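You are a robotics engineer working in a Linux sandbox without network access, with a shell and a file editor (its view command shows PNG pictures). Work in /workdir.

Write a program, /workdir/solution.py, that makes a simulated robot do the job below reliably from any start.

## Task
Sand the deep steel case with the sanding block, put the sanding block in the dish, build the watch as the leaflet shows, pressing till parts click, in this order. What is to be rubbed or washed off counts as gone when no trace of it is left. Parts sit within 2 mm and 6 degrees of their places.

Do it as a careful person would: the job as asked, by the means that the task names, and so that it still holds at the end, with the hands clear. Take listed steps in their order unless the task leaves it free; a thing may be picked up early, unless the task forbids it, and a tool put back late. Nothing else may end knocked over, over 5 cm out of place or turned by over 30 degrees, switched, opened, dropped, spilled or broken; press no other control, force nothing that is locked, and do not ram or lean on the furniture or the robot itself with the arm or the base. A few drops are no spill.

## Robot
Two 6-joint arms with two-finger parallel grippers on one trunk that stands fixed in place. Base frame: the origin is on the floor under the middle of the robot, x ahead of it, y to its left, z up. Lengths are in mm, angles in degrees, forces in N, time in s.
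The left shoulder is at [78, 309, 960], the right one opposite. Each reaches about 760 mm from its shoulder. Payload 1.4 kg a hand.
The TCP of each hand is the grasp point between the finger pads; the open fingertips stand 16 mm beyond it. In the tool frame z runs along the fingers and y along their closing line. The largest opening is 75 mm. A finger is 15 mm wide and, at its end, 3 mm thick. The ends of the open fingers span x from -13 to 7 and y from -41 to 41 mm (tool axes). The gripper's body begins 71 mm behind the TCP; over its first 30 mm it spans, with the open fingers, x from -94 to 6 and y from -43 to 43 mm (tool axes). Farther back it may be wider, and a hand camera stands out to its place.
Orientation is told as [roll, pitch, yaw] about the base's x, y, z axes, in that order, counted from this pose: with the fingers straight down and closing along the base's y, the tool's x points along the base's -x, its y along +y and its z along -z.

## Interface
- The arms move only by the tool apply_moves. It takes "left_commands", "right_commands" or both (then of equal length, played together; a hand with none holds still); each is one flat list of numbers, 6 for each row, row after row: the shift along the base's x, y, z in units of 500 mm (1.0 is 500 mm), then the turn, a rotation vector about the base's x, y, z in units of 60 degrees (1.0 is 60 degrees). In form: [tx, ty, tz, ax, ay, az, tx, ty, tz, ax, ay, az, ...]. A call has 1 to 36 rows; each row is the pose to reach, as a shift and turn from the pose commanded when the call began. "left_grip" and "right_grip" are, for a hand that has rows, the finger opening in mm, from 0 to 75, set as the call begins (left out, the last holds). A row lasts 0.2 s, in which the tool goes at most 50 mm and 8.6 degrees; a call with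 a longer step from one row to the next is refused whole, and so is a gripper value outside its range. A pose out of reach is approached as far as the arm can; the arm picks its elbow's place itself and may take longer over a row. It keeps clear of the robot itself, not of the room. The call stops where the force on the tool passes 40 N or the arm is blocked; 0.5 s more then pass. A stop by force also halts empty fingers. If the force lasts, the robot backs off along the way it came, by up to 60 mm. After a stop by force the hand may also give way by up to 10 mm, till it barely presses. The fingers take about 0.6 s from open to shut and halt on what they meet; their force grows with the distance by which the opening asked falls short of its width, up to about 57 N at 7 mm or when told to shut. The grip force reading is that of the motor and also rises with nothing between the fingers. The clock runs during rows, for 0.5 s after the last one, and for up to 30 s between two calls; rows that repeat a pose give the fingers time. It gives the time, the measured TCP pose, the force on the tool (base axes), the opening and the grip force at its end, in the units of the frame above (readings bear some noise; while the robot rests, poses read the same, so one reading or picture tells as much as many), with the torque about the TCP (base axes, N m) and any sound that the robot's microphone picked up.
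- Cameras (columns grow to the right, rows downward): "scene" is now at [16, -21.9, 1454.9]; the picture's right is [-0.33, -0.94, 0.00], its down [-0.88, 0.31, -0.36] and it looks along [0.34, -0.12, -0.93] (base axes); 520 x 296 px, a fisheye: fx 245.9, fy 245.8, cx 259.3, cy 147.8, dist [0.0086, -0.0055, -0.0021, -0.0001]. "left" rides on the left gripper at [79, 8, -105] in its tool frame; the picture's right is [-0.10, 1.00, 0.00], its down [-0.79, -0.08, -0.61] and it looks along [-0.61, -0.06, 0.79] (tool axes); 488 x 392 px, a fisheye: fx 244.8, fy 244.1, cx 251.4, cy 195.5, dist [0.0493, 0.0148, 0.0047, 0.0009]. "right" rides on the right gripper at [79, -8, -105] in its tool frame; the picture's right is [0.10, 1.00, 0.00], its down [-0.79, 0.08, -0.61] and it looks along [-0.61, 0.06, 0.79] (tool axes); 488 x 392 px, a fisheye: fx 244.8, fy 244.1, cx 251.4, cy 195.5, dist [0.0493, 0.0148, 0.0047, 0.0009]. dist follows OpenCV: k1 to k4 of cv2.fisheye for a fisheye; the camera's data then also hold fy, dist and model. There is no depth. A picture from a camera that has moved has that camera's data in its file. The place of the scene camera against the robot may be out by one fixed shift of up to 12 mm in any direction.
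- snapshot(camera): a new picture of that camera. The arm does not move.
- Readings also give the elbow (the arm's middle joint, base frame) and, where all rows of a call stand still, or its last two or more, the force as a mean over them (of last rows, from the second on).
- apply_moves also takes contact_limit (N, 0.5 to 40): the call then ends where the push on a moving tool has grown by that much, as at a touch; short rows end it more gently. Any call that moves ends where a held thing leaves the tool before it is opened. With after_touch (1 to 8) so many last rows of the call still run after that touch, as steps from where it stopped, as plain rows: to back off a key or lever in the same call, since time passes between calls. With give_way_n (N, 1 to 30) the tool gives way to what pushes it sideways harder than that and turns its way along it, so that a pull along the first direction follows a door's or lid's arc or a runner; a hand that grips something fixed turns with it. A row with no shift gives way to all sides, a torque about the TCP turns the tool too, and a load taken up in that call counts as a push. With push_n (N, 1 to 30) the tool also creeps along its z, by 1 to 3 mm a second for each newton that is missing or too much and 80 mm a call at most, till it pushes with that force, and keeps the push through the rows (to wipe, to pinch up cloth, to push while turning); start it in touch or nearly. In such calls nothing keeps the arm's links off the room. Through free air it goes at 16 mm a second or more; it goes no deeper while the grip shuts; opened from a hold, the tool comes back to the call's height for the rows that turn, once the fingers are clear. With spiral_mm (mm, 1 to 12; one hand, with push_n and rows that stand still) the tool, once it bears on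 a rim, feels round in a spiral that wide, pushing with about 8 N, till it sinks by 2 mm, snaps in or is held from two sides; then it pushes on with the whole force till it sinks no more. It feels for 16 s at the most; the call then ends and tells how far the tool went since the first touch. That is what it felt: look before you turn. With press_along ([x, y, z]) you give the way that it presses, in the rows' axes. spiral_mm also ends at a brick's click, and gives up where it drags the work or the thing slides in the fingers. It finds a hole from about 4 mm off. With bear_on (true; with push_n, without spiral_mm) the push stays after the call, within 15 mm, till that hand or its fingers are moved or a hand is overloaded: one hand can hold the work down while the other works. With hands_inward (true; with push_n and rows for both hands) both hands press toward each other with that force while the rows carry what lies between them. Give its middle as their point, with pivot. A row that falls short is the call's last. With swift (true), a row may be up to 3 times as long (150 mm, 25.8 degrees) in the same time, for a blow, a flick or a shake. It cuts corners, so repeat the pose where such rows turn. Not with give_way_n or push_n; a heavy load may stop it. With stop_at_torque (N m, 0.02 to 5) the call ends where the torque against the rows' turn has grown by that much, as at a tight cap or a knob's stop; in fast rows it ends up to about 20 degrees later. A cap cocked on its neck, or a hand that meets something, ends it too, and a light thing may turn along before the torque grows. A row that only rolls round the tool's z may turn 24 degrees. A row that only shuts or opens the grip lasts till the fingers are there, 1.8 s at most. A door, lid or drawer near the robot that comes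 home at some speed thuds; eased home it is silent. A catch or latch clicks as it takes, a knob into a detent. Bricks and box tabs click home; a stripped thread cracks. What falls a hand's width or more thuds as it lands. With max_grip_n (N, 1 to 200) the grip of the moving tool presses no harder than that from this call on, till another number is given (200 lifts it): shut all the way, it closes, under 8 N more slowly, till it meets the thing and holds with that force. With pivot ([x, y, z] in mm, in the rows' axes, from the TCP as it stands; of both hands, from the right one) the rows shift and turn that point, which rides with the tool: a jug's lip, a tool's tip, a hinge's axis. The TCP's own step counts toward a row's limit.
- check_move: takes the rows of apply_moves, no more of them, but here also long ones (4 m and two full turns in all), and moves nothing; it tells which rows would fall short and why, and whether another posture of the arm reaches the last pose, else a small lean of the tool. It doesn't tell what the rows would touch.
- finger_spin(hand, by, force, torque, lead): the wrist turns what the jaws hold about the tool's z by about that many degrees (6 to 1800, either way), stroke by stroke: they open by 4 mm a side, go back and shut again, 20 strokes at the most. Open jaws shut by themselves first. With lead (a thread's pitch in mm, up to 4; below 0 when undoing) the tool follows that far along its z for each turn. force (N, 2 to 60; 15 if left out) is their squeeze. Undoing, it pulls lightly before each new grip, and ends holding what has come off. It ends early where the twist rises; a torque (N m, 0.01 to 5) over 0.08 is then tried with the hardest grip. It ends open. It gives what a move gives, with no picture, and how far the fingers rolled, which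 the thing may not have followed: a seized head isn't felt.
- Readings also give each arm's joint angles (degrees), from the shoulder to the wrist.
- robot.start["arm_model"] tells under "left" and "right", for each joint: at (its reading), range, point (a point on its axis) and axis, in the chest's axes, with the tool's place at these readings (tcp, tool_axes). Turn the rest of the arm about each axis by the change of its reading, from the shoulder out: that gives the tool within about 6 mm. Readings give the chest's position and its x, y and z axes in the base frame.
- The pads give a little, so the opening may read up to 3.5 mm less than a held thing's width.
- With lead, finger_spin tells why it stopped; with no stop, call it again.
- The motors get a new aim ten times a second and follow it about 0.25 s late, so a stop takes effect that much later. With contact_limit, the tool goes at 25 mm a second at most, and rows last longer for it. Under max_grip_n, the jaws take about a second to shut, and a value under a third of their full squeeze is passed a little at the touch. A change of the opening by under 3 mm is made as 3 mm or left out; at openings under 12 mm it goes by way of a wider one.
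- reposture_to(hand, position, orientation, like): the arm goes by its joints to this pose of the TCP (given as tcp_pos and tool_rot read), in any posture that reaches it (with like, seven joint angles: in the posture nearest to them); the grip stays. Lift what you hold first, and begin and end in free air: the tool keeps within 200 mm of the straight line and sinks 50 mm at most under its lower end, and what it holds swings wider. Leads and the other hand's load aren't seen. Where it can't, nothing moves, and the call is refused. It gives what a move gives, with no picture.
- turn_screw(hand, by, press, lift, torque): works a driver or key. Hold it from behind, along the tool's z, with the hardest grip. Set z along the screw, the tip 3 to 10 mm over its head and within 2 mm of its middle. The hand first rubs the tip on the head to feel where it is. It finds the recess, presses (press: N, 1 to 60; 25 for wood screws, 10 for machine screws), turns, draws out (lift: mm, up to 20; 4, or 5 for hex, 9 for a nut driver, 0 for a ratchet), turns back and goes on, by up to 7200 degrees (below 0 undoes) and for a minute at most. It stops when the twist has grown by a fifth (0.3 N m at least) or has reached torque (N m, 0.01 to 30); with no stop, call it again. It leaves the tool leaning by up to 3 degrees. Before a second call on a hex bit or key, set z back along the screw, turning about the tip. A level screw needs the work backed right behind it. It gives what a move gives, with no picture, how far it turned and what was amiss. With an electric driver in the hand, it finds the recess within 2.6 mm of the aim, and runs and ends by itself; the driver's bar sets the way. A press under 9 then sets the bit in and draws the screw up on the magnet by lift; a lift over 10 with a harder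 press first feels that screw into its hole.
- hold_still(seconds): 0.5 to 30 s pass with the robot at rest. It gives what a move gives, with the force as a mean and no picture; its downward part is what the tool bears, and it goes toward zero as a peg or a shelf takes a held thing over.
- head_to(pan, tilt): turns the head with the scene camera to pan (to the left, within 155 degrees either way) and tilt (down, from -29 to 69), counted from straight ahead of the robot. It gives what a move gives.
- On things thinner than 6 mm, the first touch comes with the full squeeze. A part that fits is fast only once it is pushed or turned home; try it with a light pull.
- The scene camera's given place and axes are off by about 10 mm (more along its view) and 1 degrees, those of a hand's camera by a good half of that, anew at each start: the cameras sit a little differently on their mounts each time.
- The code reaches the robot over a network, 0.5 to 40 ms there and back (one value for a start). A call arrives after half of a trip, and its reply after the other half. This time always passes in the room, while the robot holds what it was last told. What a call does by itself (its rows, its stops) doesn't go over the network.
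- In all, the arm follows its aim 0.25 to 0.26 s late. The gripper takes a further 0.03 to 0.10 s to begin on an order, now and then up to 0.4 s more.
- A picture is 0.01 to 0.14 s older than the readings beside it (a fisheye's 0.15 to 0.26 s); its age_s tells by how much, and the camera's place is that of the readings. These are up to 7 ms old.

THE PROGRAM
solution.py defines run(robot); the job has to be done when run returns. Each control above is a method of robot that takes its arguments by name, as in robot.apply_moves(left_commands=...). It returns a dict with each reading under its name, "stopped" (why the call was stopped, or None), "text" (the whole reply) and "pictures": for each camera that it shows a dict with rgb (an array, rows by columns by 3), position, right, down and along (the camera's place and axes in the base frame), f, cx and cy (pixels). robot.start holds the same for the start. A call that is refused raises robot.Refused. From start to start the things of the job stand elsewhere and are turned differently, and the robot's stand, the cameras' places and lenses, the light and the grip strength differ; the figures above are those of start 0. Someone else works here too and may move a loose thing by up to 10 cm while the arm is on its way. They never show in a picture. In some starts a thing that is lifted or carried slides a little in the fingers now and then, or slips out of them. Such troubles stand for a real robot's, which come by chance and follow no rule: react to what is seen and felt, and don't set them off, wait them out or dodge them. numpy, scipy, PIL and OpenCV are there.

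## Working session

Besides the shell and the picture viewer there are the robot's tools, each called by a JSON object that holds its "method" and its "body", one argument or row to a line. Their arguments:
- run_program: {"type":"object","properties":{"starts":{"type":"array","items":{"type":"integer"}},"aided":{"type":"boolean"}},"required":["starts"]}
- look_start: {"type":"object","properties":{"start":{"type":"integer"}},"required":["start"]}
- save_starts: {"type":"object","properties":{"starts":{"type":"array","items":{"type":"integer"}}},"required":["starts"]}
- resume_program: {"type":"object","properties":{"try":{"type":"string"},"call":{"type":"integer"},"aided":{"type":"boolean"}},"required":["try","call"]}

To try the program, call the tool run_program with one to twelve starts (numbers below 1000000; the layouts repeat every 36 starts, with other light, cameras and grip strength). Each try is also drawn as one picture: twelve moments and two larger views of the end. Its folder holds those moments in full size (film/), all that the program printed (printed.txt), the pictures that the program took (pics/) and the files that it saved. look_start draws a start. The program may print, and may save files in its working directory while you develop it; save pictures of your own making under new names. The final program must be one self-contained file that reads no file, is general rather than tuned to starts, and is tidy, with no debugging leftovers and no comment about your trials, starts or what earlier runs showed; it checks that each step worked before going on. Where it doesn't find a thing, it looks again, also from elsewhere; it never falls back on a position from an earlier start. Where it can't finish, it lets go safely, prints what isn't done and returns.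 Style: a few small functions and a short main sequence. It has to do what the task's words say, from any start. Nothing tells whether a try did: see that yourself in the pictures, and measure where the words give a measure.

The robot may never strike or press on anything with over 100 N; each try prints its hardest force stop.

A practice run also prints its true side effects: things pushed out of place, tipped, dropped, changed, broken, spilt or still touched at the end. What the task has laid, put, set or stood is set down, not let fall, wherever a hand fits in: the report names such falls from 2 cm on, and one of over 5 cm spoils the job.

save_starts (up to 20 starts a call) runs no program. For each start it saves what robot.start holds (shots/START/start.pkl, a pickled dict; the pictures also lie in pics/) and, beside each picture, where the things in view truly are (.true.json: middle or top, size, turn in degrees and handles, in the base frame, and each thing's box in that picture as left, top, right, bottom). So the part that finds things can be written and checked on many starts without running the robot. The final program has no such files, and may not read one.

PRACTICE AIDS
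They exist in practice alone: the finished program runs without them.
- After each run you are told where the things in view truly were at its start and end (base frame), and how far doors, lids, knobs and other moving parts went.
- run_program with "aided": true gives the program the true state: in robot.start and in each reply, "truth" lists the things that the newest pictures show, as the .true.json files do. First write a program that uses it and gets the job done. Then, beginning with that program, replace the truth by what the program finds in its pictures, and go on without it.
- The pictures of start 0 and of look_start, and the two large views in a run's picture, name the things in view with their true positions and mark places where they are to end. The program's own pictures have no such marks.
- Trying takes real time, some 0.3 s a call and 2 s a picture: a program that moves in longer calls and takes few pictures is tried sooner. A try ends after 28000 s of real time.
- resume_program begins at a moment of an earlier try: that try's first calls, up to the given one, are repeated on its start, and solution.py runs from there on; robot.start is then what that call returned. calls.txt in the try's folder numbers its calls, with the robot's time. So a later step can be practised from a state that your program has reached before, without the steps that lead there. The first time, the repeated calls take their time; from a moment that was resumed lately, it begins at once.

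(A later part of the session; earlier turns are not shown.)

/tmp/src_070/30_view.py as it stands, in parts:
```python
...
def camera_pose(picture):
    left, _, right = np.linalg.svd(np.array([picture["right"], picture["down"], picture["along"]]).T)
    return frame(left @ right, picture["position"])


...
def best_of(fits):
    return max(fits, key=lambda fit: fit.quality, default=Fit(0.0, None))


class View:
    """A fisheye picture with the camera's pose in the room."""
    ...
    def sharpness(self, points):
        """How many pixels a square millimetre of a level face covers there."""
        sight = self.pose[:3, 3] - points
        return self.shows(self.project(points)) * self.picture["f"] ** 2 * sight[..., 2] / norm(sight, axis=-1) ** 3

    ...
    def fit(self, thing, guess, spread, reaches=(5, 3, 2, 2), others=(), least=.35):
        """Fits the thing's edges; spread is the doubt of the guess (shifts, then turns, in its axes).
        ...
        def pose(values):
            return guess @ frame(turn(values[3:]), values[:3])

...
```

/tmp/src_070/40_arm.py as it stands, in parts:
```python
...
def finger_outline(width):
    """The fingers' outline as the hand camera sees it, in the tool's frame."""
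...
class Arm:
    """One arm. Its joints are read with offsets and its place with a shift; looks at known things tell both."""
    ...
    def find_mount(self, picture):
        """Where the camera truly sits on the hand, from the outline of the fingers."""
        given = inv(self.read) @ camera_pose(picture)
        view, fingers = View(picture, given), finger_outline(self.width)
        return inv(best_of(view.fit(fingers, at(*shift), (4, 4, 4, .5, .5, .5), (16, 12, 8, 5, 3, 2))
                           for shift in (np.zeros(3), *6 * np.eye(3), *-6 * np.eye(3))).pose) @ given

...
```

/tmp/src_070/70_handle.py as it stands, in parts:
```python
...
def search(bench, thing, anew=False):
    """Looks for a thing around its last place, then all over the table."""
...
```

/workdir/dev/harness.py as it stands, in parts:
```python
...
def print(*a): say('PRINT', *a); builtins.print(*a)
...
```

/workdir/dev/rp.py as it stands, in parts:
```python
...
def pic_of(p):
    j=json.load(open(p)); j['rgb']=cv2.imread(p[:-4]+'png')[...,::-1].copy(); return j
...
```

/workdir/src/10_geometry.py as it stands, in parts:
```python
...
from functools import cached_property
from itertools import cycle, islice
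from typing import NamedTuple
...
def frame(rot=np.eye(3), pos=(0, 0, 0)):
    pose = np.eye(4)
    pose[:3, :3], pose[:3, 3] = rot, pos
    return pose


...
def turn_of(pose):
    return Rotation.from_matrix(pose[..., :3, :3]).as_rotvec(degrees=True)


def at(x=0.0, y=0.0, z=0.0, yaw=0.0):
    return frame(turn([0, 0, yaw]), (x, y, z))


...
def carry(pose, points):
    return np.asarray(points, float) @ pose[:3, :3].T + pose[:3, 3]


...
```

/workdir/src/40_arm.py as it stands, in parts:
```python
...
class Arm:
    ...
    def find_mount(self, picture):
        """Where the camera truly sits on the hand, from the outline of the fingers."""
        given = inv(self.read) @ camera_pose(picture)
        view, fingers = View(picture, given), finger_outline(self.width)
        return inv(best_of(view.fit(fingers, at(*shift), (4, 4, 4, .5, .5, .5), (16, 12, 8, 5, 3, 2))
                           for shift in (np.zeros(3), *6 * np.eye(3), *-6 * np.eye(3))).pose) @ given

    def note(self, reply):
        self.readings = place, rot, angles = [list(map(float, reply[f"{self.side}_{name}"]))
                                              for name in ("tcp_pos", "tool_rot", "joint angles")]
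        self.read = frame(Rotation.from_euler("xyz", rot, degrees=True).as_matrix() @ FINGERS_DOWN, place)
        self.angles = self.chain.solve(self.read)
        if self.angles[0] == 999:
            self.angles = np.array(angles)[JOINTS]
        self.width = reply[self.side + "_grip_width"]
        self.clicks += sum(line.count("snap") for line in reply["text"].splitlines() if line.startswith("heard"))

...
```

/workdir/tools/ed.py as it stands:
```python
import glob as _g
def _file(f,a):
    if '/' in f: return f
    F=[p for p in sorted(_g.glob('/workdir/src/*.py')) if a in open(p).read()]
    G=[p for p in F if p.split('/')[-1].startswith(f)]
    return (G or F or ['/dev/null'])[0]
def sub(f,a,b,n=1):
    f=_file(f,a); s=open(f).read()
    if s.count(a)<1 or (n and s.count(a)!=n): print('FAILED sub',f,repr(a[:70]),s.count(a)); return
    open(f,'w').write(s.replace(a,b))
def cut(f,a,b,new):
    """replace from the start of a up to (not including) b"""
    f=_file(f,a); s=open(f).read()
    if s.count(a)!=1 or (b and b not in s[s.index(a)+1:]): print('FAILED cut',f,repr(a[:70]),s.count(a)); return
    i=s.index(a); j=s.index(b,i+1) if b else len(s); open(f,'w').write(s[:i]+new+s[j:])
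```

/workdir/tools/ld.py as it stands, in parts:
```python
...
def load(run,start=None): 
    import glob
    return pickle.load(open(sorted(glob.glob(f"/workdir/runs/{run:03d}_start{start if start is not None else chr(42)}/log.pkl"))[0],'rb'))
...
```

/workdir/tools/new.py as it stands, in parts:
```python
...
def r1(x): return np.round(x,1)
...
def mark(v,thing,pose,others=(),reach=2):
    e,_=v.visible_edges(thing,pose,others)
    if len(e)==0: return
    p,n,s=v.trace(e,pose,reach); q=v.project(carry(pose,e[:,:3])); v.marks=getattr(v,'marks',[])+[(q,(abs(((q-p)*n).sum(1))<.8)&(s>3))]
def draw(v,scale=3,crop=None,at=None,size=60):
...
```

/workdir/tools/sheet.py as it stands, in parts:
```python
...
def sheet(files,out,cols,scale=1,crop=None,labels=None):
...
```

View /workdir/v/a.png

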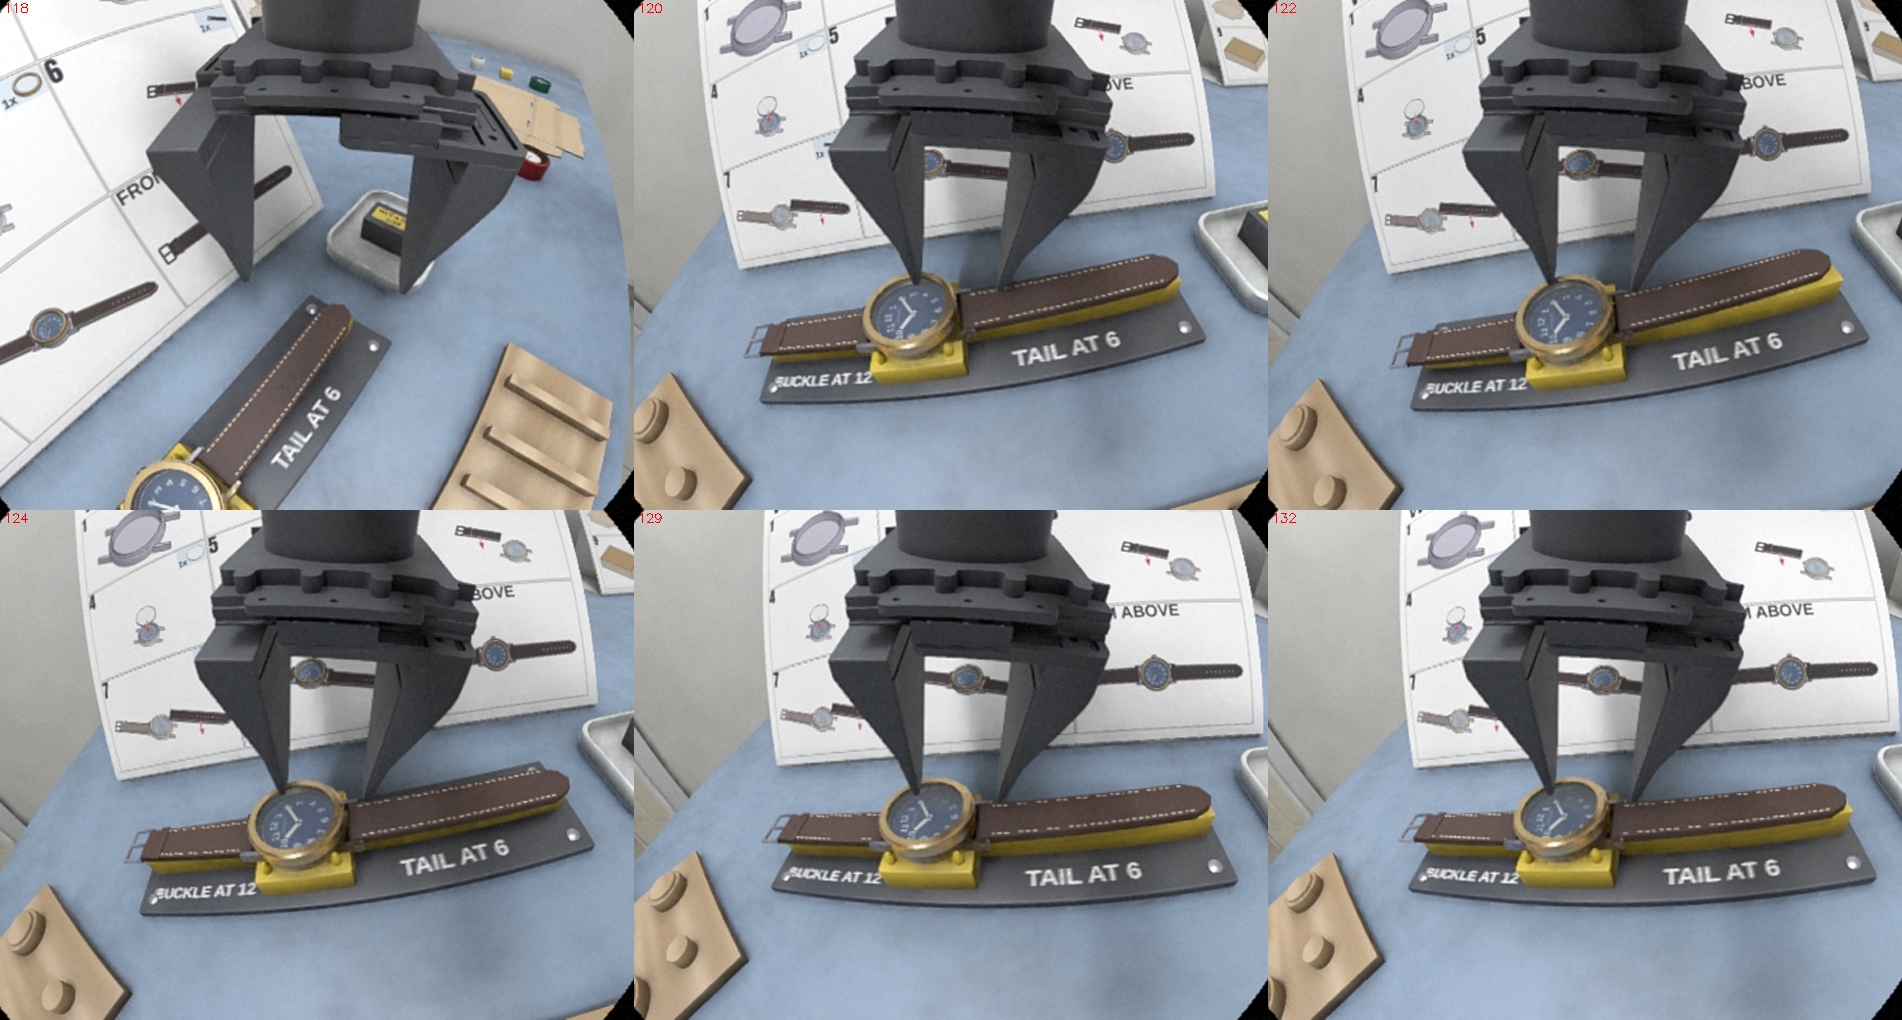

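View /workdir/runs/073_start348/film/08_1341s.png

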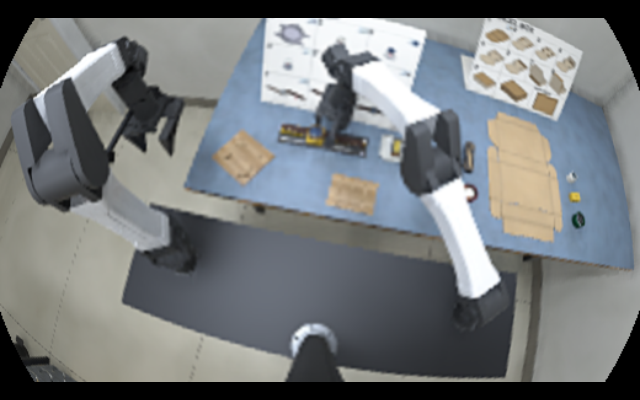

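```bash
cd /workdir && cat > dev/z3.py <<'E'
__name__='x'; exec(open('/workdir/dev/g4.py').read())
import os
for D in sorted(glob.glob('/workdir/runs/073_start*')+glob.glob('/workdir/runs/069_start*')):
    L=pickle.load(open(D+'/log.pkl','rb')); out=[]
    for side in('left','right'):
        e=next(e for e in L if e['side']==side); given=inv(e['read'])@camera_pose(e['pic']); d=e['mount']@inv(given)
        q=View(e['pic'],e['mount']).fit(finger_outline(e['width']),at(),(.01,)*3+(.01,)*3,(2,2))[0]
        out.append(f"{side[0]} {r1((e['mount']-given)[:3,3])} {r1(turn_of(d))} q{q:.2f}")
    print(D[-12:],*out,sep=' | ')
E
python3 dev/z3.py; cat src/30_view.py
```

```text
069_start295 | l [ 1.8 -5.2  4.2] [-0.5  0.3  0.3] q0.99 | r [-2.6 -1.5  2.7] [-0.4  0.4  0.2] q0.98
069_start305 | l [-2.   0.3  1.7] [ 0.1 -0.1  0.1] q0.97 | r [-3.7 -3.3 -2.1] [-0.3  0.   0.1] q0.96
069_start310 | l [-2.9 -0.6 11.3] [ 0.2  0.2 -0. ] q0.99 | r [ 0.5 -3.1 -0.9] [-0.2 -0.1 -0.1] q0.93
069_start315 | l [ 6.5  4.4 -1.3] [ 0.1  0.4 -0.2] q0.94 | r [-3.4 -7.1  1.6] [-0.5  0.4  0.4] q0.87
069_start327 | l [ 0.5 -5.9  3.1] [-0.   0.2  0.2] q0.98 | r [-3.2  4.7 -0.8] [ 0.5  0.1 -0.2] q0.98
069_start328 | l [ 3.1 -1.  -3.6] [-0.   0.1 -0.1] q1.00 | r [ 2.6 -6.4 -2.9] [-0.   0.4 -0.1] q0.98
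073_start338 | l [-1.9 -1.8 -6.3] [-0.3  0.1  0.1] q0.99 | r [ 1.9 -2.4  1.8] [ 0.2  0.3 -0.2] q0.98
073_start342 | l [-1.4 -3.2  0.8] [ 0.1  0.1 -0.2] q0.99 | r [2.5 8.1 7.7] [0.  0.4 0. ] q0.98
073_start348 | l [-2.   4.9  2.4] [ 0.1  0.2 -0.2] q0.93 | r [ 3.9  3.9 -1.6] [ 0.1  0.1 -0.3] q0.51
073_start357 | l [ 8.   3.8 -3.6] [ 0.   0.2 -0.1] q0.99 | r [-1.3  0.5 -2. ] [-0.4 -0.   0.1] q1.00
073_start365 | l [ 3.8 -3.5  2.6] [0.  0.2 0. ] q0.99 | r [ 1.5 -2.1 -0.2] [ 0.   0.2 -0.1] q0.98
073_start369 | l [-8.5 -4.7  3.6] [-0.4 -0.   0.3] q0.98 | r [5.5 3.8 2.2] [-0.3 -0.  -0.1] q1.00


# ------------------------------------------------------------------ pictures

TABLE_COLOUR = np.array([130.0, 152.0, 182.0])  # pictures are balanced so that the table looks like this
# Each material's log(red / green), log(blue / green) and log(green), and how much these vary
MATERIALS = {"table": ((-.13, .16, 5.0), (.04, .05, .35)), "yellow": ((.02, -.7, 5.3), (.08, .2, .4)),
             "dark": ((-.03, .05, 4.4), (.04, .07, .3)), "wood": ((.14, -.19, 4.85), (.045, .055, .6)),
             "leather": ((.165, -.03, 4.3), (.05, .045, .35)), "white": ((-.03, .03, 5.45), (.04, .05, .2)),
             "blue": ((-.3, .45, 4.4), (.11, .13, .35)), "grey": ((.02, -.07, 5.0), (.04, .05, .15))}


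def colour_balance(view):
    """The gain that gives the table, the bluest of the large things in view, its colour."""
    colours = view.picture["rgb"][view.hidden == 0] + 1.0
    colours = colours[colours.sum(1) > 200]
    blueness = (colours[:, 2] - colours[:, 0]) / colours.sum(1)
    return TABLE_COLOUR / np.median(colours[blueness > np.percentile(blueness, 85)], 0)


def camera_pose(picture):
    left, _, right = np.linalg.svd(np.array([picture["right"], picture["down"], picture["along"]]).T)
    return frame(left @ right, picture["position"])


class Fit(NamedTuple):
    quality: float  # the share of the thing's edges that show at this pose
    pose: np.ndarray
    certainty: np.ndarray = None  # the inverse of the pose's covariance


def best_of(fits):
    return max(fits, key=lambda fit: fit.quality, default=Fit(0.0, None))


class View:
    """A fisheye picture with the camera's pose in the room."""

    def __init__(self, picture, pose, balance=1.0, angles=None):
        self.picture, self.pose, self.balance, self.angles = picture, pose, balance, angles
        self.things = []  # those that were seen in it
        self.hidden = (cv2.blur(picture["rgb"].max(2), (5, 5)) < 4).astype(np.uint8)
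        self.hidden = cv2.dilate(self.hidden, np.ones((9, 9)))

    @cached_property
    def rgb(self):
        return (self.picture["rgb"] * self.balance).astype(np.float32)

    @cached_property
    def materials(self):
        """For each material, how likely each pixel is of it."""
        red, green, blue = np.log(cv2.GaussianBlur(self.rgb, (0, 0), .6) + 8).transpose(2, 0, 1)
        colour = np.dstack([red - green, blue - green, green])
        likeness = np.array([(1 + (((colour - mean) / spread) ** 2).sum(2) / 4) ** -3
                             for mean, spread in MATERIALS.values()], np.float32)
        return dict(zip(MATERIALS, likeness / (likeness.sum(0) + .004)))

    def project(self, points):
        lens, local = self.picture, carry(inv(self.pose), points)
        radius = np.hypot(local[..., 0], local[..., 1]) + 1e-12
        angle = np.arctan2(radius, local[..., 2])
        scale = angle * np.polyval([*lens["dist"][::-1], 1], angle ** 2) / radius
        return local[..., :2] * scale[..., None] * [lens["f"], lens["fy"]] + [lens["cx"], lens["cy"]]

    def hide(self, corners):
        hull = cv2.convexHull(np.round(self.project(corners)).astype(np.int32))
        cv2.fillConvexPoly(self.hidden, hull, 1)
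        cv2.polylines(self.hidden, [hull], True, 1, 4)

    def shows(self, pixels):
        column, row = np.moveaxis(np.round(pixels).astype(int), -1, 0)
        rows, columns = self.hidden.shape
        inside = (column > 3) & (column < columns - 4) & (row > 3) & (row < rows - 4)
        return inside & (self.hidden[row * inside, column * inside] == 0)

    def sharpness(self, points):
        """How many pixels a square millimetre of a level face covers there."""
        sight = self.pose[:3, 3] - points
        return self.shows(self.project(points)) * self.picture["f"] ** 2 * sight[..., 2] / norm(sight, axis=-1) ** 3

    def sample(self, pixels, image=None):
        return cv2.remap(self.rgb if image is None else image, pixels.astype(np.float32), None, cv2.INTER_CUBIC,
                         borderMode=cv2.BORDER_REPLICATE)

    def visible_edges(self, thing, pose, others):
        """The thing's edge samples that the camera can see, and how many it could see at best."""
        eye = carry(inv(pose), self.pose[:3, 3])
        sight = thing.edges[:, :3] - eye
        edges = thing.edges[(thing.edges[:, 6:9] * sight).sum(1) * (thing.edges[:, 9:12] * sight).sum(1) < 0]
        for solid in thing.solids:
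            edges = edges[~solid.hides(edges[:, :3], eye, -.4)]
        possible = len(edges)
        edges = edges[self.shows(self.project(carry(pose, edges[:, :3])))]
        for other in others:
            back = inv(other.pose)
            for solid in other.solids:
                edges = edges[~solid.hides(carry(back @ pose, edges[:, :3]), carry(back, self.pose[:3, 3]), -.3)]
        return edges, possible

    def contrasts(self, edges, pose, reach):
        """Each edge sample's pixel and normal, and how strongly the edge shows at steps along that normal."""
        points = carry(pose, edges[:, :3])
        pixels = self.project(points)
        along, out = (self.project(points + .1 * edges[:, k:k + 3] @ pose[:3, :3].T) - pixels for k in (3, 12))
        along /= norm(along, axis=1)[:, None] + 1e-12
        normal = along[:, ::-1] * [1, -1]
        normal *= np.sign((out * normal).sum(1))[:, None]
        steps = np.arange(-reach - 2.5, reach + 2.6, .5)
        line = pixels[:, None] + steps[:, None] * normal[:, None]
        profile = np.mean([self.sample(line + side * along[:, None]) for side in (-1.3, 0, 1.3)], 0)
        colour, blur = edges[:, None, 15:], 1.0
        if colour.max() > 2:
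            hue, light = colour - colour.mean(2, keepdims=True), profile.mean(2, keepdims=True)
            hue = hue - profile + light
            colour, blur = 2 * hue / (norm(hue, axis=2, keepdims=True) + 10) + np.interp(light, [55, 100], [.8, 0]), 2.0
        change = -2 * gaussian_filter1d(profile, blur, axis=1, order=1, mode="nearest")
        return pixels, normal, steps, np.where(colour.any(2), (change * colour).sum(2), norm(change, axis=2) / 1.7)

    def trace(self, edges, pose, reach):
        """Looks for each edge sample within so many pixels: gives its place, normal and strength."""
        pixels, normal, steps, score = self.contrasts(edges, pose, reach)
        peaks = np.maximum(score, 0) * (score >= np.roll(score, 1, 1)) * (score > np.roll(score, -1, 1))
        best = 4 + np.argmax((np.sqrt(peaks) * np.exp(-.5 * (steps / reach) ** 2))[:, 4:-4], 1)
        rows = np.arange(len(best))
        before, peak, after = (score[rows, best + k] for k in (-1, 0, 1))
        fine = np.clip(.5 * (before - after) / np.minimum(before - 2 * peak + after, -1e-6), -1, 1)
        return pixels + (steps[best] + .5 * fine)[:, None] * normal, normal, peaks[rows, best]

    def vote(self, thing, guess, others):
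        """Shifts and turns a guess in its own plane to where most edges show."""
        edges, _ = self.visible_edges(thing, guess, others)
        if len(edges) < 6:
            return guess
        pixels, normal, steps, score = self.contrasts(edges, guess, max(2 * thing.span[0], thing.span[2]) + 2)
        centred = guess @ at(*thing.centre)
        rates = [((self.project(carry(centred @ at(*unit), edges[:, :3] - thing.centre)) - pixels) * normal).sum(1)
                 for unit in np.eye(4)[[0, 1, 3]]]
        moves = np.stack(np.meshgrid(*(np.arange(-most, most + .1, .5) for most in thing.span)), -1).reshape(-1, 3)
        index = np.clip(2 * (moves @ rates - steps[0]) + .5, 0, len(steps) - 1).astype(int)
        support = np.tanh(score.clip(0) / 8)[np.arange(len(edges)), index].sum(1)
        x, y, yaw = moves[np.argmax(support * (1 - .06 * ((moves / np.maximum(thing.span, 1)) ** 2).sum(1)))]
        return centred @ at(x, y, 0, yaw) @ at(*-thing.centre)

    def fit(self, thing, guess, spread, reaches=(5, 3, 2, 2), others=(), least=.35):
        """Fits the thing's edges; spread is the doubt of the guess (shifts, then turns, in its axes).

        The quality suffers where less than the least share of the edges is in sight.
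        """
        state, doubt = np.zeros(6), np.array(spread, float) ** -2

        def pose(values):
            return guess @ frame(turn(values[3:]), values[:3])

        def misses(values):
            return ((self.project(carry(pose(values), edges[:, :3])) - pixels) * normal).sum(1)

        for reach in reaches:
            edges, possible = self.visible_edges(thing, pose(state), others)
            if len(edges) < 6:
                return Fit(0.0, guess, np.diag(doubt))
            pixels, normal, strength = self.trace(edges, pose(state), reach)
            for _ in range(4):
                miss = misses(state)
                slope = np.array([misses(state + 1e-3 * unit) - miss for unit in np.eye(6)]) * 1e3
                weight = np.clip(strength / 8, 0, 1) ** 2 / (1 + (4 * miss / reach) ** 2) ** 2 * 4 / reach ** 2
                certainty = slope * weight @ slope.T + np.diag(doubt)
                state -= np.linalg.solve(certainty, slope @ (weight * miss) + doubt * state)
        found = (abs(misses(state)) < .8) & (strength > 3)
        return Fit(found.sum() / max(len(found), least * possible), pose(state), certainty)
```

```bash
cd /workdir && ls runs/072_start363/pics | head -5; ls shots | wc -l; ls shots/0 shots/0/pics | head -20; cat > dev/m1.py <<'E'
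__name__='x'; exec(open('/workdir/dev/rp.py').read())
import time
L=load(73,348); G={s:(lambda e:inv(e['read'])@camera_pose(e['pic']))(next(e for e in L if e['side']==s)) for s in('left','right')}
P={}
for D in sorted(glob.glob('/workdir/shots/*')+glob.glob('/workdir/runs/*_start*')):
    st=int(re.search(r'(\d+)$',D)[1])
    for s in G:
        f=f'{D}/pics/000_{s}.json'
        if glob.glob(f) and ('shots' in D or open(D+'/calls.txt').read().lstrip()[:1] in '01#'): P.setdefault((st,s),f)
print(len(P))
F=finger_outline(75); R={}
for (st,s),f in sorted(P.items()):
    v=View(pic_of(f),G[s]); t=time.time()
    b=best_of(v.fit(F,at(*sh),(4,4,4,.5,.5,.5),(16,12,8,5,3,2)) for sh in (np.zeros(3),*6*np.eye(3),*-6*np.eye(3)))
    d=(inv(b.pose)@G[s]); R[st,s]=(f,b.quality,G[s][:3,:3].T@(d-G[s])[:3,3])
    if b.quality<.88: print(st,s,round(b.quality,2),r1(R[st,s][2]),round(time.time()-t,1))
A=np.array([r[2] for r in R.values() if r[1]>.88]); print(len(A),A.std(0),abs(A).max(0),np.percentile([r[1] for r in R.values()],[2,5,10,50]))
pickle.dump((G,R),open('/workdir/dev/mounts.pkl','wb'))
E
time python3 dev/m1.py
```

```text
000_left.json
000_left.png
000_right.json
000_right.png
000_scene.json
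39
shots/0:
pics
start.pkl

shots/0/pics:
000_left.json
000_left.png
000_left.true.json
000_right.json
000_right.png
000_right.true.json
000_scene.json
000_scene.png
000_scene.true.jsonTraceback (most recent call last):
  File "/workdir/dev/m1.py", line 9, in <module>
    if glob.glob(f) and ('shots' in D or open(D+'/calls.txt').read().lstrip()[:1] in '01#'): P.setdefault((st,s),f)
                                         ~~~~^^^^^^^^^^^^^^^^
FileNotFoundError: [Errno 2] No such file or directory: '/workdir/runs/032_start0/calls.txt'

real	0m0.897s
user	0m0.974s
sys	0m0.092s
```

```bash
cd /workdir && sed -i "s|if glob.glob(f) and (.*): P.setdefault|if glob.glob(f): P.setdefault|" dev/m1.py && time python3 dev/m1.py
```

```text
276
7 right 0.54 [ 0.1  0.3 -5.5] 0.1
17 left 0.85 [-3.4  0.2  1.6] 0.1
19 left 0.88 [ 5.2 -5.5 -2.2] 0.1
36 left 0.63 [ 0.5  4.2 14.6] 0.1
40 right 0.52 [-5.7 -3.7 -2.6] 0.1
42 right 0.71 [  3.8  -1.1 -14.9] 0.1
43 right 0.56 [-1.  -0.2  0.2] 0.1
186 right 0.47 [-2.2 -7.5  5.2] 0.1
269 right 0.54 [-0.  -5.3 -7. ] 0.1
288 left 0.88 [-2.   1.5  5.1] 0.1
288 right 0.63 [ -1.5  -0.5 -13.5] 0.1
307 left 0.84 [ 4.5  2.4 -5.8] 0.1
322 right 0.52 [-0.9 -5.4 -4.7] 0.1
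325 left 0.59 [-2.9  1.4 11.8] 0.1
344 right 0.45 [ 5.8 -2.9 -0.4] 0.1
348 right 0.52 [ 4.5 -1.8 -3.5] 0.1
361 right 0.68 [  2.1  -2.7 -15.6] 0.1
362 right 0.59 [-4.  -1.   0.7] 0.1
258 [3.8332515  3.45922841 6.75479125] [13.08449839  8.97361155 17.14903971] [0.54098361 0.81147541 0.91393443 0.98360656]
real	0m34.439s
user	0m33.666s
sys	0m0.190s
```

```bash
cd /workdir && cat > dev/m2.py <<'E'
__name__='x'; exec(open('/workdir/dev/rp.py').read())
G,R=pickle.load(open('/workdir/dev/mounts.pkl','rb')); F=finger_outline(75); ims=[]; lab=[]
for (st,s),(f,q,d) in R.items():
    if q>.86: continue
    v=View(pic_of(f),G[s]); g=G[s]
    S=[g[:3,:3]@[x,y,z] for z in (-18,-9,0,9,18) for x,y in ((0,0),(6,0),(-6,0),(0,6),(0,-6))]
    fits=[v.fit(F,at(*sh),(4,4,4,.5,.5,.5),(16,12,8,5,3,2)) for sh in S]; b=best_of(fits)
    b2=v.fit(F,b.pose,(4,4,4,.5,.5,.5),(5,3,2)); m=lambda b:r1(g[:3,:3].T@(inv(b.pose)@g-g)[:3,3])
    print(st,s,round(q,2),r1(d),'->',round(b.quality,2),m(b),r1(turn_of(b.pose)),'|',round(b2.quality,2),m(b2),sum(x.quality>b.quality-.05 for x in fits))
    if q<.75: mark(v,F,b2.pose); ims.append(draw(v,1.2)); lab.append(f'{st} {s}')
sheet(ims[:12],'/workdir/v/a.png',4,.8,labels=lab[:12])
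E
python3 dev/m2.py
```

```text
7 right 0.54 [ 0.1  0.3 -5.5] -> 0.94 [ -3.9   1.5 -20.3] [ 0.1 -0.1  0.2] | 0.95 [ -4.3   1.8 -20.5] 7
17 left 0.85 [-3.4  0.2  1.6] -> 0.87 [-3.5  0.3  1.3] [ 0.1 -0.2  0.2] | 0.85 [-3.8  0.5  1.7] 12
36 left 0.63 [ 0.5  4.2 14.6] -> 0.89 [ 1.   2.8 17.9] [ 0.1 -0.1  0. ] | 0.89 [ 0.9  2.9 17.9] 8
40 right 0.52 [-5.7 -3.7 -2.6] -> 0.95 [ -1.9  -2.1 -20. ] [0.1 0.2 0. ] | 0.94 [ -2.1  -2.3 -20.2] 7
42 right 0.71 [  3.8  -1.1 -14.9] -> 0.99 [  4.    1.  -19.7] [ 0.2 -0.4 -0.1] | 0.98 [  3.9   1.5 -20.1] 7
43 right 0.56 [-1.  -0.2  0.2] -> 1.0 [  3.5   1.9 -18.8] [ 0.3  0.4 -0. ] | 1.0 [  3.1   1.5 -19. ] 8
186 right 0.47 [-2.2 -7.5  5.2] -> 0.99 [  4.   -5.7 -20.5] [-0.1 -0.1  0.2] | 0.99 [  3.8  -5.5 -20.5] 3
269 right 0.54 [-0.  -5.3 -7. ] -> 0.98 [  3.   -4.2 -20. ] [-0.  -0.   0.2] | 0.98 [  2.8  -4.1 -20.3] 4
288 right 0.63 [ -1.5  -0.5 -13.5] -> 0.92 [ -1.7   0.9 -17.8] [ 0.2 -0.   0. ] | 0.92 [ -2.    0.9 -17.8] 10
307 left 0.84 [ 4.5  2.4 -5.8] -> 0.84 [ 4.5  2.4 -5.8] [ 0.1 -0.3  0.1] | 0.84 [ 4.1  2.8 -5.9] 9
322 right 0.52 [-0.9 -5.4 -4.7] -> 0.99 [ -4.7  -5.  -18.3] [ 0.2 -0.1  0. ] | 0.99 [ -4.9  -4.9 -18.4] 6
325 left 0.59 [-2.9  1.4 11.8] -> 0.95 [-2.3 -0.2 16. ] [ 0.4  0.  -0.3] | 0.95 [-2.4 -0.2 16. ] 9
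344 right 0.45 [ 5.8 -2.9 -0.4] -> 1.0 [  1.5  -1.1 -20.3] [ 0.  -0.3  0. ] | 1.0 [  1.5  -0.8 -20.5] 8
348 right 0.52 [ 4.5 -1.8 -3.5] -> 0.96 [  8.4   0.9 -20.5] [ 0.4 -0.2  0. ] | 0.96 [  7.8   1.1 -20.6] 1
361 right 0.68 [  2.1  -2.7 -15.6] -> 0.99 [  2.   -1.1 -19.3] [-0.1 -0.3  0.1] | 0.98 [  1.9  -0.8 -19.4] 10
362 right 0.59 [-4.  -1.   0.7] -> 1.0 [ -8.8  -0.1 -14.7] [-0.1  0.3 -0. ] | 1.0 [ -8.6  -0.3 -14.8] 5
```

```bash
cd /workdir && python3 - <<'E'
exec(open('tools/ed.py').read())
cut('40','''        return inv(best_of(view.fit(fingers, at(*shift)''','''
    def note(self''','''        shifts = carry(frame(given[:3, :3]), list(product(range(-12, 13, 6), range(-12, 13, 6), range(-21, 22, 7))))
        rough = best_of(view.fit(fingers, at(*shift), (4, 4, 4, .5, .5, .5), (16, 12, 8, 5, 3, 2)) for shift in shifts)
        return inv(view.fit(fingers, at(*rough.pose[:3, 3]), (4, 4, 4, .5, .5, .5), (3, 2, 2)).pose) @ given
''')
sub('10','from itertools import cycle, islice','from itertools import cycle, islice, product')
E
cat > dev/m3.py <<'E'
__name__='x'; exec(open('/workdir/dev/rp.py').read())
import time
G,R=pickle.load(open('/workdir/dev/mounts.pkl','rb')); F=finger_outline(75); O=[]; k=int(sys.argv[1])
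for (st,s),(f,q,d) in list(R.items())[k::2]:
    pic=pic_of(f); g=G[s]; a=Arm.__new__(Arm); a.width=75; a.read=camera_pose(pic)@inv(g); t=time.time()
    m=a.find_mount(pic); t=time.time()-t; n=g[:3,:3].T@(m-g)[:3,3]; q2=View(pic,m).fit(F,at(),(.01,)*6,(2,2))[0]
    O.append((q,q2,*(n-d),*n))
    if q2<.87 or (q>.86 and norm(n-d)>1.5): print(st,s,round(q,2),r1(d),'->',round(q2,2),r1(n),r1(turn_of(m@inv(g))))
O=np.array(O); good=O[:,0]>.86; print(t,O[good,2:5].mean(0),O[good,2:5].std(0),np.percentile(O[:,1],[0,2,10,50]),abs(O[:,5:]).max(0))
E
nproc; (OMP_NUM_THREADS=1 python3 dev/m3.py 0 > /tmp/m0.txt & OMP_NUM_THREADS=1 python3 dev/m3.py 1 > /tmp/m1.txt; wait); cat /tmp/m0.txt /tmp/m1.txt
```

```text
2
17 left 0.85 [-3.4  0.2  1.6] -> 0.85 [-3.4  0.2  1.7] [-0.1  0.2 -0.1]
19 left 0.88 [ 5.2 -5.5 -2.2] -> 0.87 [ 5.2 -5.5 -2.1] [ 0.  -0.1 -0.1]
288 left 0.88 [-2.   1.5  5.1] -> 0.86 [-2.   1.5  5.1] [-0.2  0.1 -0.1]
307 left 0.84 [ 4.5  2.4 -5.8] -> 0.84 [ 4.5  2.4 -5.9] [-0.1  0.2 -0.1]
2.395763397216797 [-0.00052898  0.00943084 -0.00416137] [0.05721232 0.04158322 0.11214786] [0.83606557 0.86672131 0.90983607 0.98360656] [ 9.28644844  8.91619052 17.91364122]
2.4587717056274414 [ 0.04171544  0.03755017 -0.09886867] [0.05863256 0.03799141 0.12197982] [0.90983607 0.92409836 0.95655738 0.98360656] [13.18415895  8.83283726 20.59193966]
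```

```bash
cd /workdir; W=175 ./lg 73 342 'STEP 9' 135 1 'detect parts\|detect dish\|regain\|detect sanding\|detect tail\|look #.*holder 0.[0-9]* shift.*zzz' | cut -d' ' -f2- | awk '/> land/{exit} {print}'
```

```text
630.6 STEP 9 @443
630.6 > fit_strap buckle strap @443
630.6 > straighten @443
635.1 look #72 right (19.9 -1.7 55.4 y-0.3 t13.5) holder 0.96 shift [0.5 -1.3 0.4]
635.1 case (-0.6 -0.3 21.7 y-0.2 t0.0) T[2 0 22..33 y-90 t0] E[-0.6 -0.3 -0.4 -0.2d]
635.1 > take buckle strap [0 3.5 3.5 7 7] [] @448
635.1 route buckle strap left tool (-156.6 -157.1 19.5 y-107 t20.9) lean 20 goal (-162.5 -24.3 0 y30 t0.0) cpu 18.5
687.2 look #73 left (-156.6 -161.5 45.5 y-106.9 t20.6) holder 0.27 shift [-0.1 1.2 -3.4]
687.2 detect buckle strap any NO #73 0.39 q 0.24 next [0.11] (-156.1 -147 9.1 y-107 t16.6) T[-167 -194 0..4 y73 t0] E[-2.2 6.3 8.5 0.0d]
687.2 > search buckle strap @459
717.5 look #74 right (-179.5 -187.7 126.7 y0.2 t7.6) holder 0.87 shift [-0.8 0.4 -0.3]
717.5 detect strap rest any ok #74 0.80 q 0.96 next [0.43] (-121.4 -238.4 -0.7 y73.2 t0.7) T[-121 -238 0..17 y-107 t0] E[-0.7 -0.4 -0.2 0.2d]
717.5 detect buckle strap any ok #74 0.68 q 0.77 next [0.44] (-154.8 -154.4 -0.7 y-107.2 t0.1) T[-167 -194 0..4 y73 t0] E[-0.6 -1.2 -0.6 -0.2d]
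717.5 route buckle strap left tool (-157.8 -157.8 18.9 y-107.2 t21.0) lean 20 goal (-162.5 -24.3 0 y30 t0.0) cpu 18.9
769.4 look #75 left (-156.6 -162.3 46.5 y-106.9 t20.7) holder 0.25 shift [0.5 0.3 -0.3]
769.4 detect buckle strap any ok #75 0.42 q 0.28 next [0] (-159.6 -154.6 0.2 y-106.9 t0.6) T[-167 -194 0..4 y73 t0] E[-5.2 -1.5 -0.3 0.1d]
769.4 route buckle strap left tool (-165.5 -158.9 19.1 y-107 t19.3) lean 14 goal (-100 -28.2 0 y-150 t0.0) cpu 19.3
797.6 arrive [0.2 0.2 0.8] F [0.1, 2.2, 0.9]
798.7 detect buckle strap ok #76 0.40 q 0.61 next [] (-156.5 -154.3 0.2 y-107 t0.5) T[-167 -194 0..4 y73 t0] E[-2.2 -1.2 -0.2 0.0d]
798.7 look #76 left (-162.7 -163.3 11.7 y-107.2 t19.3) holder 0.22 shift [0 0 -0.1]
804.9 arrive [-0.3 0.5 4.7] F [-4.1, 9.8, 1.8]
810.2 arrive [0.4 -0.5 5.3] F [-1.4, 2.8, 1.5]
815.5 arrive [-0.9 -1.4 5.8] F [3.5, -9.7, 1.2]
816.7 detect buckle strap NO #77 0.34 q 0.30 next [] (-155 -146.1 5 y-106.7 t3.2) T[-167 -194 0..4 y73 t0] E[-0.4 6.9 4.6 0.3d]
816.7 look #77 left (-160.1 -164.1 9.4 y-107 t19.3) holder 0.21 shift [0.7 0.5 -0.5]
823.2 arrive [0.2 -0.9 5.3] F [-1.4, 3.1, 2.1]
828.7 arrive [0.4 0.1 4.8] F [-3.2, 6.2, 2.3]
829.8 detect buckle strap ok #78 0.37 q 0.32 next [] (-156.4 -153.7 0.4 y-106.9 t0.7) T[-167 -194 0..4 y73 t0] E[-2 -0.6 -0.1 0.1d]
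829.8 look #78 left (-159.4 -162.4 9.2 y-106.9 t19.4) holder 0.24 shift [0 0 0.3]
835 grip 0 -> 0 drift [1.2 -2.5 -0.3]
835 > search buckle strap @511
868.4 look #79 right (-252.3 -118.9 125.9 y0.3 t7.7) holder 0.91 shift [0 -0.1 0.1]
868.4 detect strap rest any ok #79 0.59 q 0.88 next [0.45] (-115.6 -241.8 -0.5 y68.9 t0.7) T[-115 -243 0..17 y-111 t0] E[-0.9 1.1 0 -0.1d]
868.4 detect buckle strap any ok #79 0.53 q 0.42 next [0.35] (-140.8 -158.3 -0.9 y-112.1 t0.3) T[-158 -197 0..4 y67 t0] E[0.9 -0.9 -1.1 0.9d]
868.4 ! take Trouble('the fingers missed the buckle strap')
868.4 ! fit_strap Trouble('the fingers missed the buckle strap')
868.4 PRINT the fingers missed the buckle strap
868.4 > fit_strap buckle strap @524
868.4 > straighten @524
888.9 look #80 right (19.7 2.3 61.7 y0.1 t14.2) holder 0.97 shift [0.2 1.1 1.2]
888.9 case (-0.6 -0.3 21.7 y-0.1 t0.0) T[2 0 22..33 y-90 t0] E[-0.6 -0.3 -0.4 -0.1d]
888.9 > take buckle strap [0 3.5 3.5 7 7] [] @530
888.9 route buckle strap left tool (-147 -161.9 18.1 y-112.2 t19.7) lean 14 goal (-80 -48.2 0 y-150 t0.0) cpu 19.0
941.9 look #81 left (-143.3 -167.5 50 y-111.8 t20.0) holder 0.15 shift [0.5 0.2 0.2]
941.9 detect buckle strap any ok #81 0.45 q 0.23 next [0.35] (-145.8 -158.8 -0.1 y-111.7 t0.7) T[-158 -197 0..4 y67 t0] E[-3.8 -1.5 -0.6 1.3d]
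941.9 route buckle strap left tool (-151.5 -161.2 19 y-111.9 t23.7) lean 19 goal (-120 -68.2 0 y-150 t0.0) cpu 19.7
972.1 arrive [-0.5 -0.3 1.6] F [-1.4, 0.1, 1.5]
973.2 detect buckle strap ok #82 0.40 q 0.32 next [] (-144.4 -158.4 0 y-112.1 t0.8) T[-158 -197 0..4 y67 t0] E[-2.6 -1 -0.6 0.9d]
973.2 look #82 left (-150.5 -167.8 12.9 y-111.9 t23.6) holder 0.15 shift [0 0 -0.1]
979.7 arrive [0 0.1 5.1] F [-2.3, 3.0, 2.0]
985 arrive [-0.9 0 4.7] F [-3.8, 8.1, 3.1]
990.6 arrive [-0.8 -0.4 5.3] F [2.8, -7.5, 1.9]
991.7 detect buckle strap ok #83 0.49 q 0.39 next [] (-143.9 -158.2 0.1 y-112.5 t0.8) T[-158 -197 0..4 y67 t0] E[-2.4 -0.7 -0.5 0.5d]
991.7 look #83 left (-149 -167.1 9.2 y-112.3 t23.4) holder 0.14 shift [0.2 0.4 -0.5]
998.3 arrive [0.3 -0.3 4.8] F [-2.3, 3.3, 2.1]
arrive [0.3 -1.3 4.8] F [-0.7, 2.4, 2.2]
arrive [-0.3 0 4.6] F [-2.6, 5.0, 2.3]
detect buckle strap ok #84 0.45 q 0.34 next [] (-144.2 -158.3 0.2 y-112.6 t1.0) T[-158 -197 0..4 y67 t0] E[-2.8 -0.8 -0.5 0.4d]
look #84 left (-148.4 -166.3 9.2 y-112.8 t23.5) holder 0.14 shift [0.1 -0.1 0.1]
grip 0 -> 0 drift [0 -1.3 -3.5]
> search buckle strap @577
look #85 right (-124.1 -262.8 126.6 y-0.1 t7.8) holder 0.93 shift [0.2 -0.3 0.2]
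detect strap rest any ok #85 0.95 q 1.00 next [0.5] (-107.5 -249 -0.9 y62.1 t0.7) T[-108 -249 0..17 y-118 t0] E[0.2 0.1 -0.4 0.1d]
detect buckle strap any ok #85 0.79 q 0.84 next [0.48] (-126.7 -164.7 -0.6 y-118.9 t0.4) T[-147 -202 0..4 y61 t0] E[-0.5 0 -0.4 0.1d]
! take Trouble('the fingers missed the buckle strap')
! fit_strap Trouble('the fingers missed the buckle strap')
PRINT the fingers missed the buckle strap
> fit_strap buckle strap @588
> straighten @588
look #86 right (21.9 -1.8 60.5 y0.2 t13.9) holder 0.95 shift [0.6 -1.5 -0.4]
case (-0.6 -0.5 21.7 y-0.2 t0.0) T[2 0 22..33 y-90 t0] E[-0.6 -0.5 -0.4 -0.2d]
> take buckle strap [0 3.5 3.5 7 7] [] @594
route buckle strap right tool (-136.6 -173.8 18.2 y61.2 t15.8) lean 8 goal (-133.2 -17.5 0 y120 t0.0) cpu 18.7
look #87 right (-132.3 -172.9 46.4 y61 t15.5) holder 0.92 shift [-0.1 0.2 -0]
detect buckle strap any ok #87 0.74 q 0.44 next [0.43] (-127.2 -166.7 -0.1 y-119.4 t0.4) T[-147 -202 0..4 y61 t0] E[-1.3 -1.9 0.1 -0.4d]
route buckle strap right tool (-133.3 -168.8 18.6 y60.7 t16.0) lean 8 goal (-133.2 -17.5 0 y120 t0.0) cpu 18.6
arrive [-1 -0.3 -1.7] F [-0.4, -1.1, 1.1]
detect buckle strap ok #88 0.69 q 0.36 next [] (-127.8 -165.2 0.9 y-119 t0.7) T[-147 -202 0..4 y61 t0] E[-1.8 -0.6 0.7 -0.0d]
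look #88 right (-129.8 -169.1 8.6 y60.7 t15.5) holder 0.50 shift [0.1 0 0.1]
arrive [0.3 -0.2 3] F [-1.7, -1.0, 4.5]
detect buckle strap ok #89 0.72 q 0.50 next [] (-127.9 -166 0.2 y-119.2 t0.4) T[-147 -202 0..4 y61 t0] E[-2 -1.3 0.5 -0.2d]
look #89 right (-129.4 -167.5 7.2 y60.8 t17.0) holder 0.56 shift [-0.1 0 -0]
arrive [0.9 -0.5 3.2] F [-1.2, -1.5, 5.7]
detect buckle strap ok #90 0.70 q 0.39 next [] (-127.9 -165.9 0.9 y-119.1 t0.6) T[-147 -202 0..4 y61 t0] E[-1.9 -1.2 0.8 -0.1d]
look #90 right (-128.8 -168.5 6.8 y60.7 t16.3) holder 0.52 shift [0 0 -0]
TEXT ['stopped in row 1 (right hand): the force on the tool passed its limit at 40 N (the readings are from after the stop); the commanded pose is now the measured one'
grip 0 -> 8.3 drift [0.8 0.5 -0.9]
grip 16.3 -> 16.3 drift [-0.3 -0.1 -0.5]
> search buckle strap @621
look #91 right (-229.4 -266.4 126.4 y0.2 t8.1) holder 0.87 shift [-0.2 0.2 -0]
detect strap rest any ok #91 0.73 q 0.93 next [0.51] (-104.8 -253.8 -0.8 y58.6 t1.0) T[-104 -252 0..17 y-121 t0] E[-1.1 -1.7 -0.3 -0.4d]
detect buckle strap any ok #91 0.52 q 0.52 next [0.44] (-123.4 -173.6 5.8 y-122.8 t9.6) T[-141 -203 0..4 y57 t0] E[-6.3 -5.9 8.2 0.2d]
! take Trouble('the fingers missed the buckle strap')
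! fit_strap Trouble('the fingers missed the buckle strap')
PRINT the fingers missed the buckle strap
> fit_strap buckle strap @627
> straighten @627
look #92 right (21.3 -2.3 60.1 y0 t14.1) holder 0.96 shift [0.4 -0.4 0.2]
case (-0.6 -0.4 21.7 y0 t0.0) T[2 0 22..33 y-90 t0] E[-0.6 -0.4 -0.4 -0.0d]
> take buckle strap [0 3.5 3.5 7 7] [] @633
route buckle strap right tool (-150 -208.5 27.3 y57.2 t10.1) lean 8 goal (-113.2 -37.5 0 y120 t0.0) cpu 17.5
look #93 right (-146.8 -208.1 46.9 y57.3 t10.0) holder 0.42 shift [0 0.2 -0]
detect buckle strap any ok #93 0.52 q 0.31 next [0] (-118.4 -169.9 -0.7 y-123.1 t0.7) T[-141 -203 0..4 y57 t0] E[-0.9 -2.7 -0.2 -0.1d]
route buckle strap right tool (-128.9 -178.2 18.2 y57.1 t15.7) lean 8 goal (-113.2 -37.5 0 y120 t0.0) cpu 17.7
look #94 right (-124.4 -178.2 47.2 y57 t15.7) holder 0.88 shift [-0.1 -0.1 -0.5]
detect buckle strap any ok #94 0.72 q 0.35 next [0.38] (-119 -168.8 -0.7 y-123 t0.6) T[-141 -203 0..4 y57 t0] E[-1.4 -1.6 -0.3 0.0d]
route buckle strap right tool (-129.5 -177.2 18.1 y57.2 t15.8) lean 8 goal (-113.2 -37.5 0 y120 t0.0) cpu 19.5
arrive [-0.5 -0.5 0] F [1.3, -0.5, 0.9]
detect buckle strap ok #95 0.68 q 0.42 next [] (-119.1 -168.5 -0.3 y-122.9 t0.6) T[-141 -203 0..4 y57 t0] E[-1.5 -1.3 0.1 0.1d]
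look #95 right (-125.6 -178 9.7 y57.3 t15.6) holder 0.36 shift [0 0 0]
arrive [1 -0.2 3.5] F [0.1, -1.2, 4.4]
arrive [-0.3 -0.3 3.3] F [-1.1, -0.1, 5.1]
detect buckle strap ok #96 0.67 q 0.40 next [] (-119.5 -168.6 0.5 y-122.7 t0.5) T[-141 -203 0..4 y57 t0] E[-1.8 -1.5 0.2 0.3d]
look #96 right (-126 -177.5 6.4 y57.3 t16.1) holder 0.35 shift [0 0 0]
grip 0 -> 0 drift [2.7 1 -0.7]
> search buckle strap @662
look #97 right (-104.7 -128 125.7 y0.3 t8.1) holder 0.96 shift [-0.7 0.5 -0.2]
detect strap rest any ok #97 0.82 q 0.93 next [0.48] (-99.1 -259.5 -0.2 y54.4 t0.4) T[-98 -260 0..17 y-126 t0] E[-1.4 0.5 0.3 0.4d]
detect buckle strap any ok #97 0.77 q 0.47 next [0.55] (-107.9 -173.3 -0.5 y-126.2 t0.1) T[-133 -207 0..4 y54 t0] E[-0.3 -0.8 -0.5 -0.2d]
! take Trouble('the fingers missed the buckle strap')
! fit_strap Trouble('the fingers missed the buckle strap')
PRINT the fingers missed the buckle strap
> fit_strap buckle strap @669
> straighten @669
look #98 right (21.9 -1.8 60.4 y-0.3 t14.2) holder 0.95 shift [1.2 -1 0.7]
case (-0.6 -0.4 21.7 y-0.2 t0.0) T[2 0 22..33 y-90 t0] E[-0.6 -0.4 -0.4 -0.2d]
> take buckle strap [0 3.5 3.5 7 7] [] @674
route buckle strap right tool (-119.1 -181.2 18.2 y53.8 t16.2) lean 8 goal (-133.2 -17.5 0 y120 t0.0) cpu 18.6
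look #99 right (-113.7 -180.9 46 y53.6 t16.0) holder 0.83 shift [0.1 0.2 0]
detect buckle strap any ok #99 0.77 q 0.89 next [0.47] (-108.1 -174.6 -0.5 y-126.7 t0.6) T[-133 -207 0..4 y54 t0] E[-0.8 -1.8 0 -0.7d]
route buckle strap right tool (-143.1 -214.3 18.8 y53.5 t16.0) lean 8 goal (-73.2 -57.5 0 y120 t0.0) cpu 18.9
look #100 right (-138.6 -214.4 46.6 y53.6 t15.9) holder 0.79 shift [0.1 0.4 0]
detect buckle strap any ok #100 0.63 q 0.83 next [0.43] (-108.3 -174.9 -0.9 y-126.8 t0.8) T[-133 -207 0..4 y54 t0] E[-1 -2.1 -0.3 -0.8d]
route buckle strap right tool (-143.2 -214.6 18.6 y53.4 t15.6) lean 8 goal (-73.2 -57.5 0 y120 t0.0) cpu 17.8
arrive [0.9 0 3.7] F [-0.9, 0.9, 6.1]
```

```bash
cd /workdir && cat > dev/z4.py <<'E'
__name__='x'; exec(open('/workdir/dev/g4.py').read())
# z4 RUN start:index,index ... crops round the true buckle strap
run=int(sys.argv[1]); ims=[]; lab=[]
for a in sys.argv[2:]:
    st,K=a.split(':'); L=load(run,int(st))
    if K=='s':
        C=[(k,e) for k,e in enumerate(L[:12]) if 'buckle strap' in e['truth']]
        def sc(e):
            v=View(e['pic'],e['pose']); return v.sharpness(np.array([e['truth']['buckle strap']['centre']],float))[0]
        K=[k for k,e in sorted(C,key=lambda c:-sc(c[1]))[:2]]
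    else: K=map(int,K.split(','))
    for k in K:
        e=L[k]; v=View(e['pic'],e['pose']); c=np.array(e['truth']['buckle strap']['centre'],float); h=next(x for x in L if 'deep steel case' in x['truth'])['truth']['deep steel case']['centre']
        H=next(x['things']['holder'] for x in L if x['things']['holder'] is not None)[:3,3]
        ims.append(draw(v,3,at=at(*(c-[h[0]-2.2,h[1],740]+H)),size=80)); lab.append(f'{st} {k}')
sheet(ims,'/workdir/v/a.png',4,1,labels=lab)
E
python3 dev/z4.py 73 342:s 357:s 369:s 338:s 365:s
```

```text
(no output)
```

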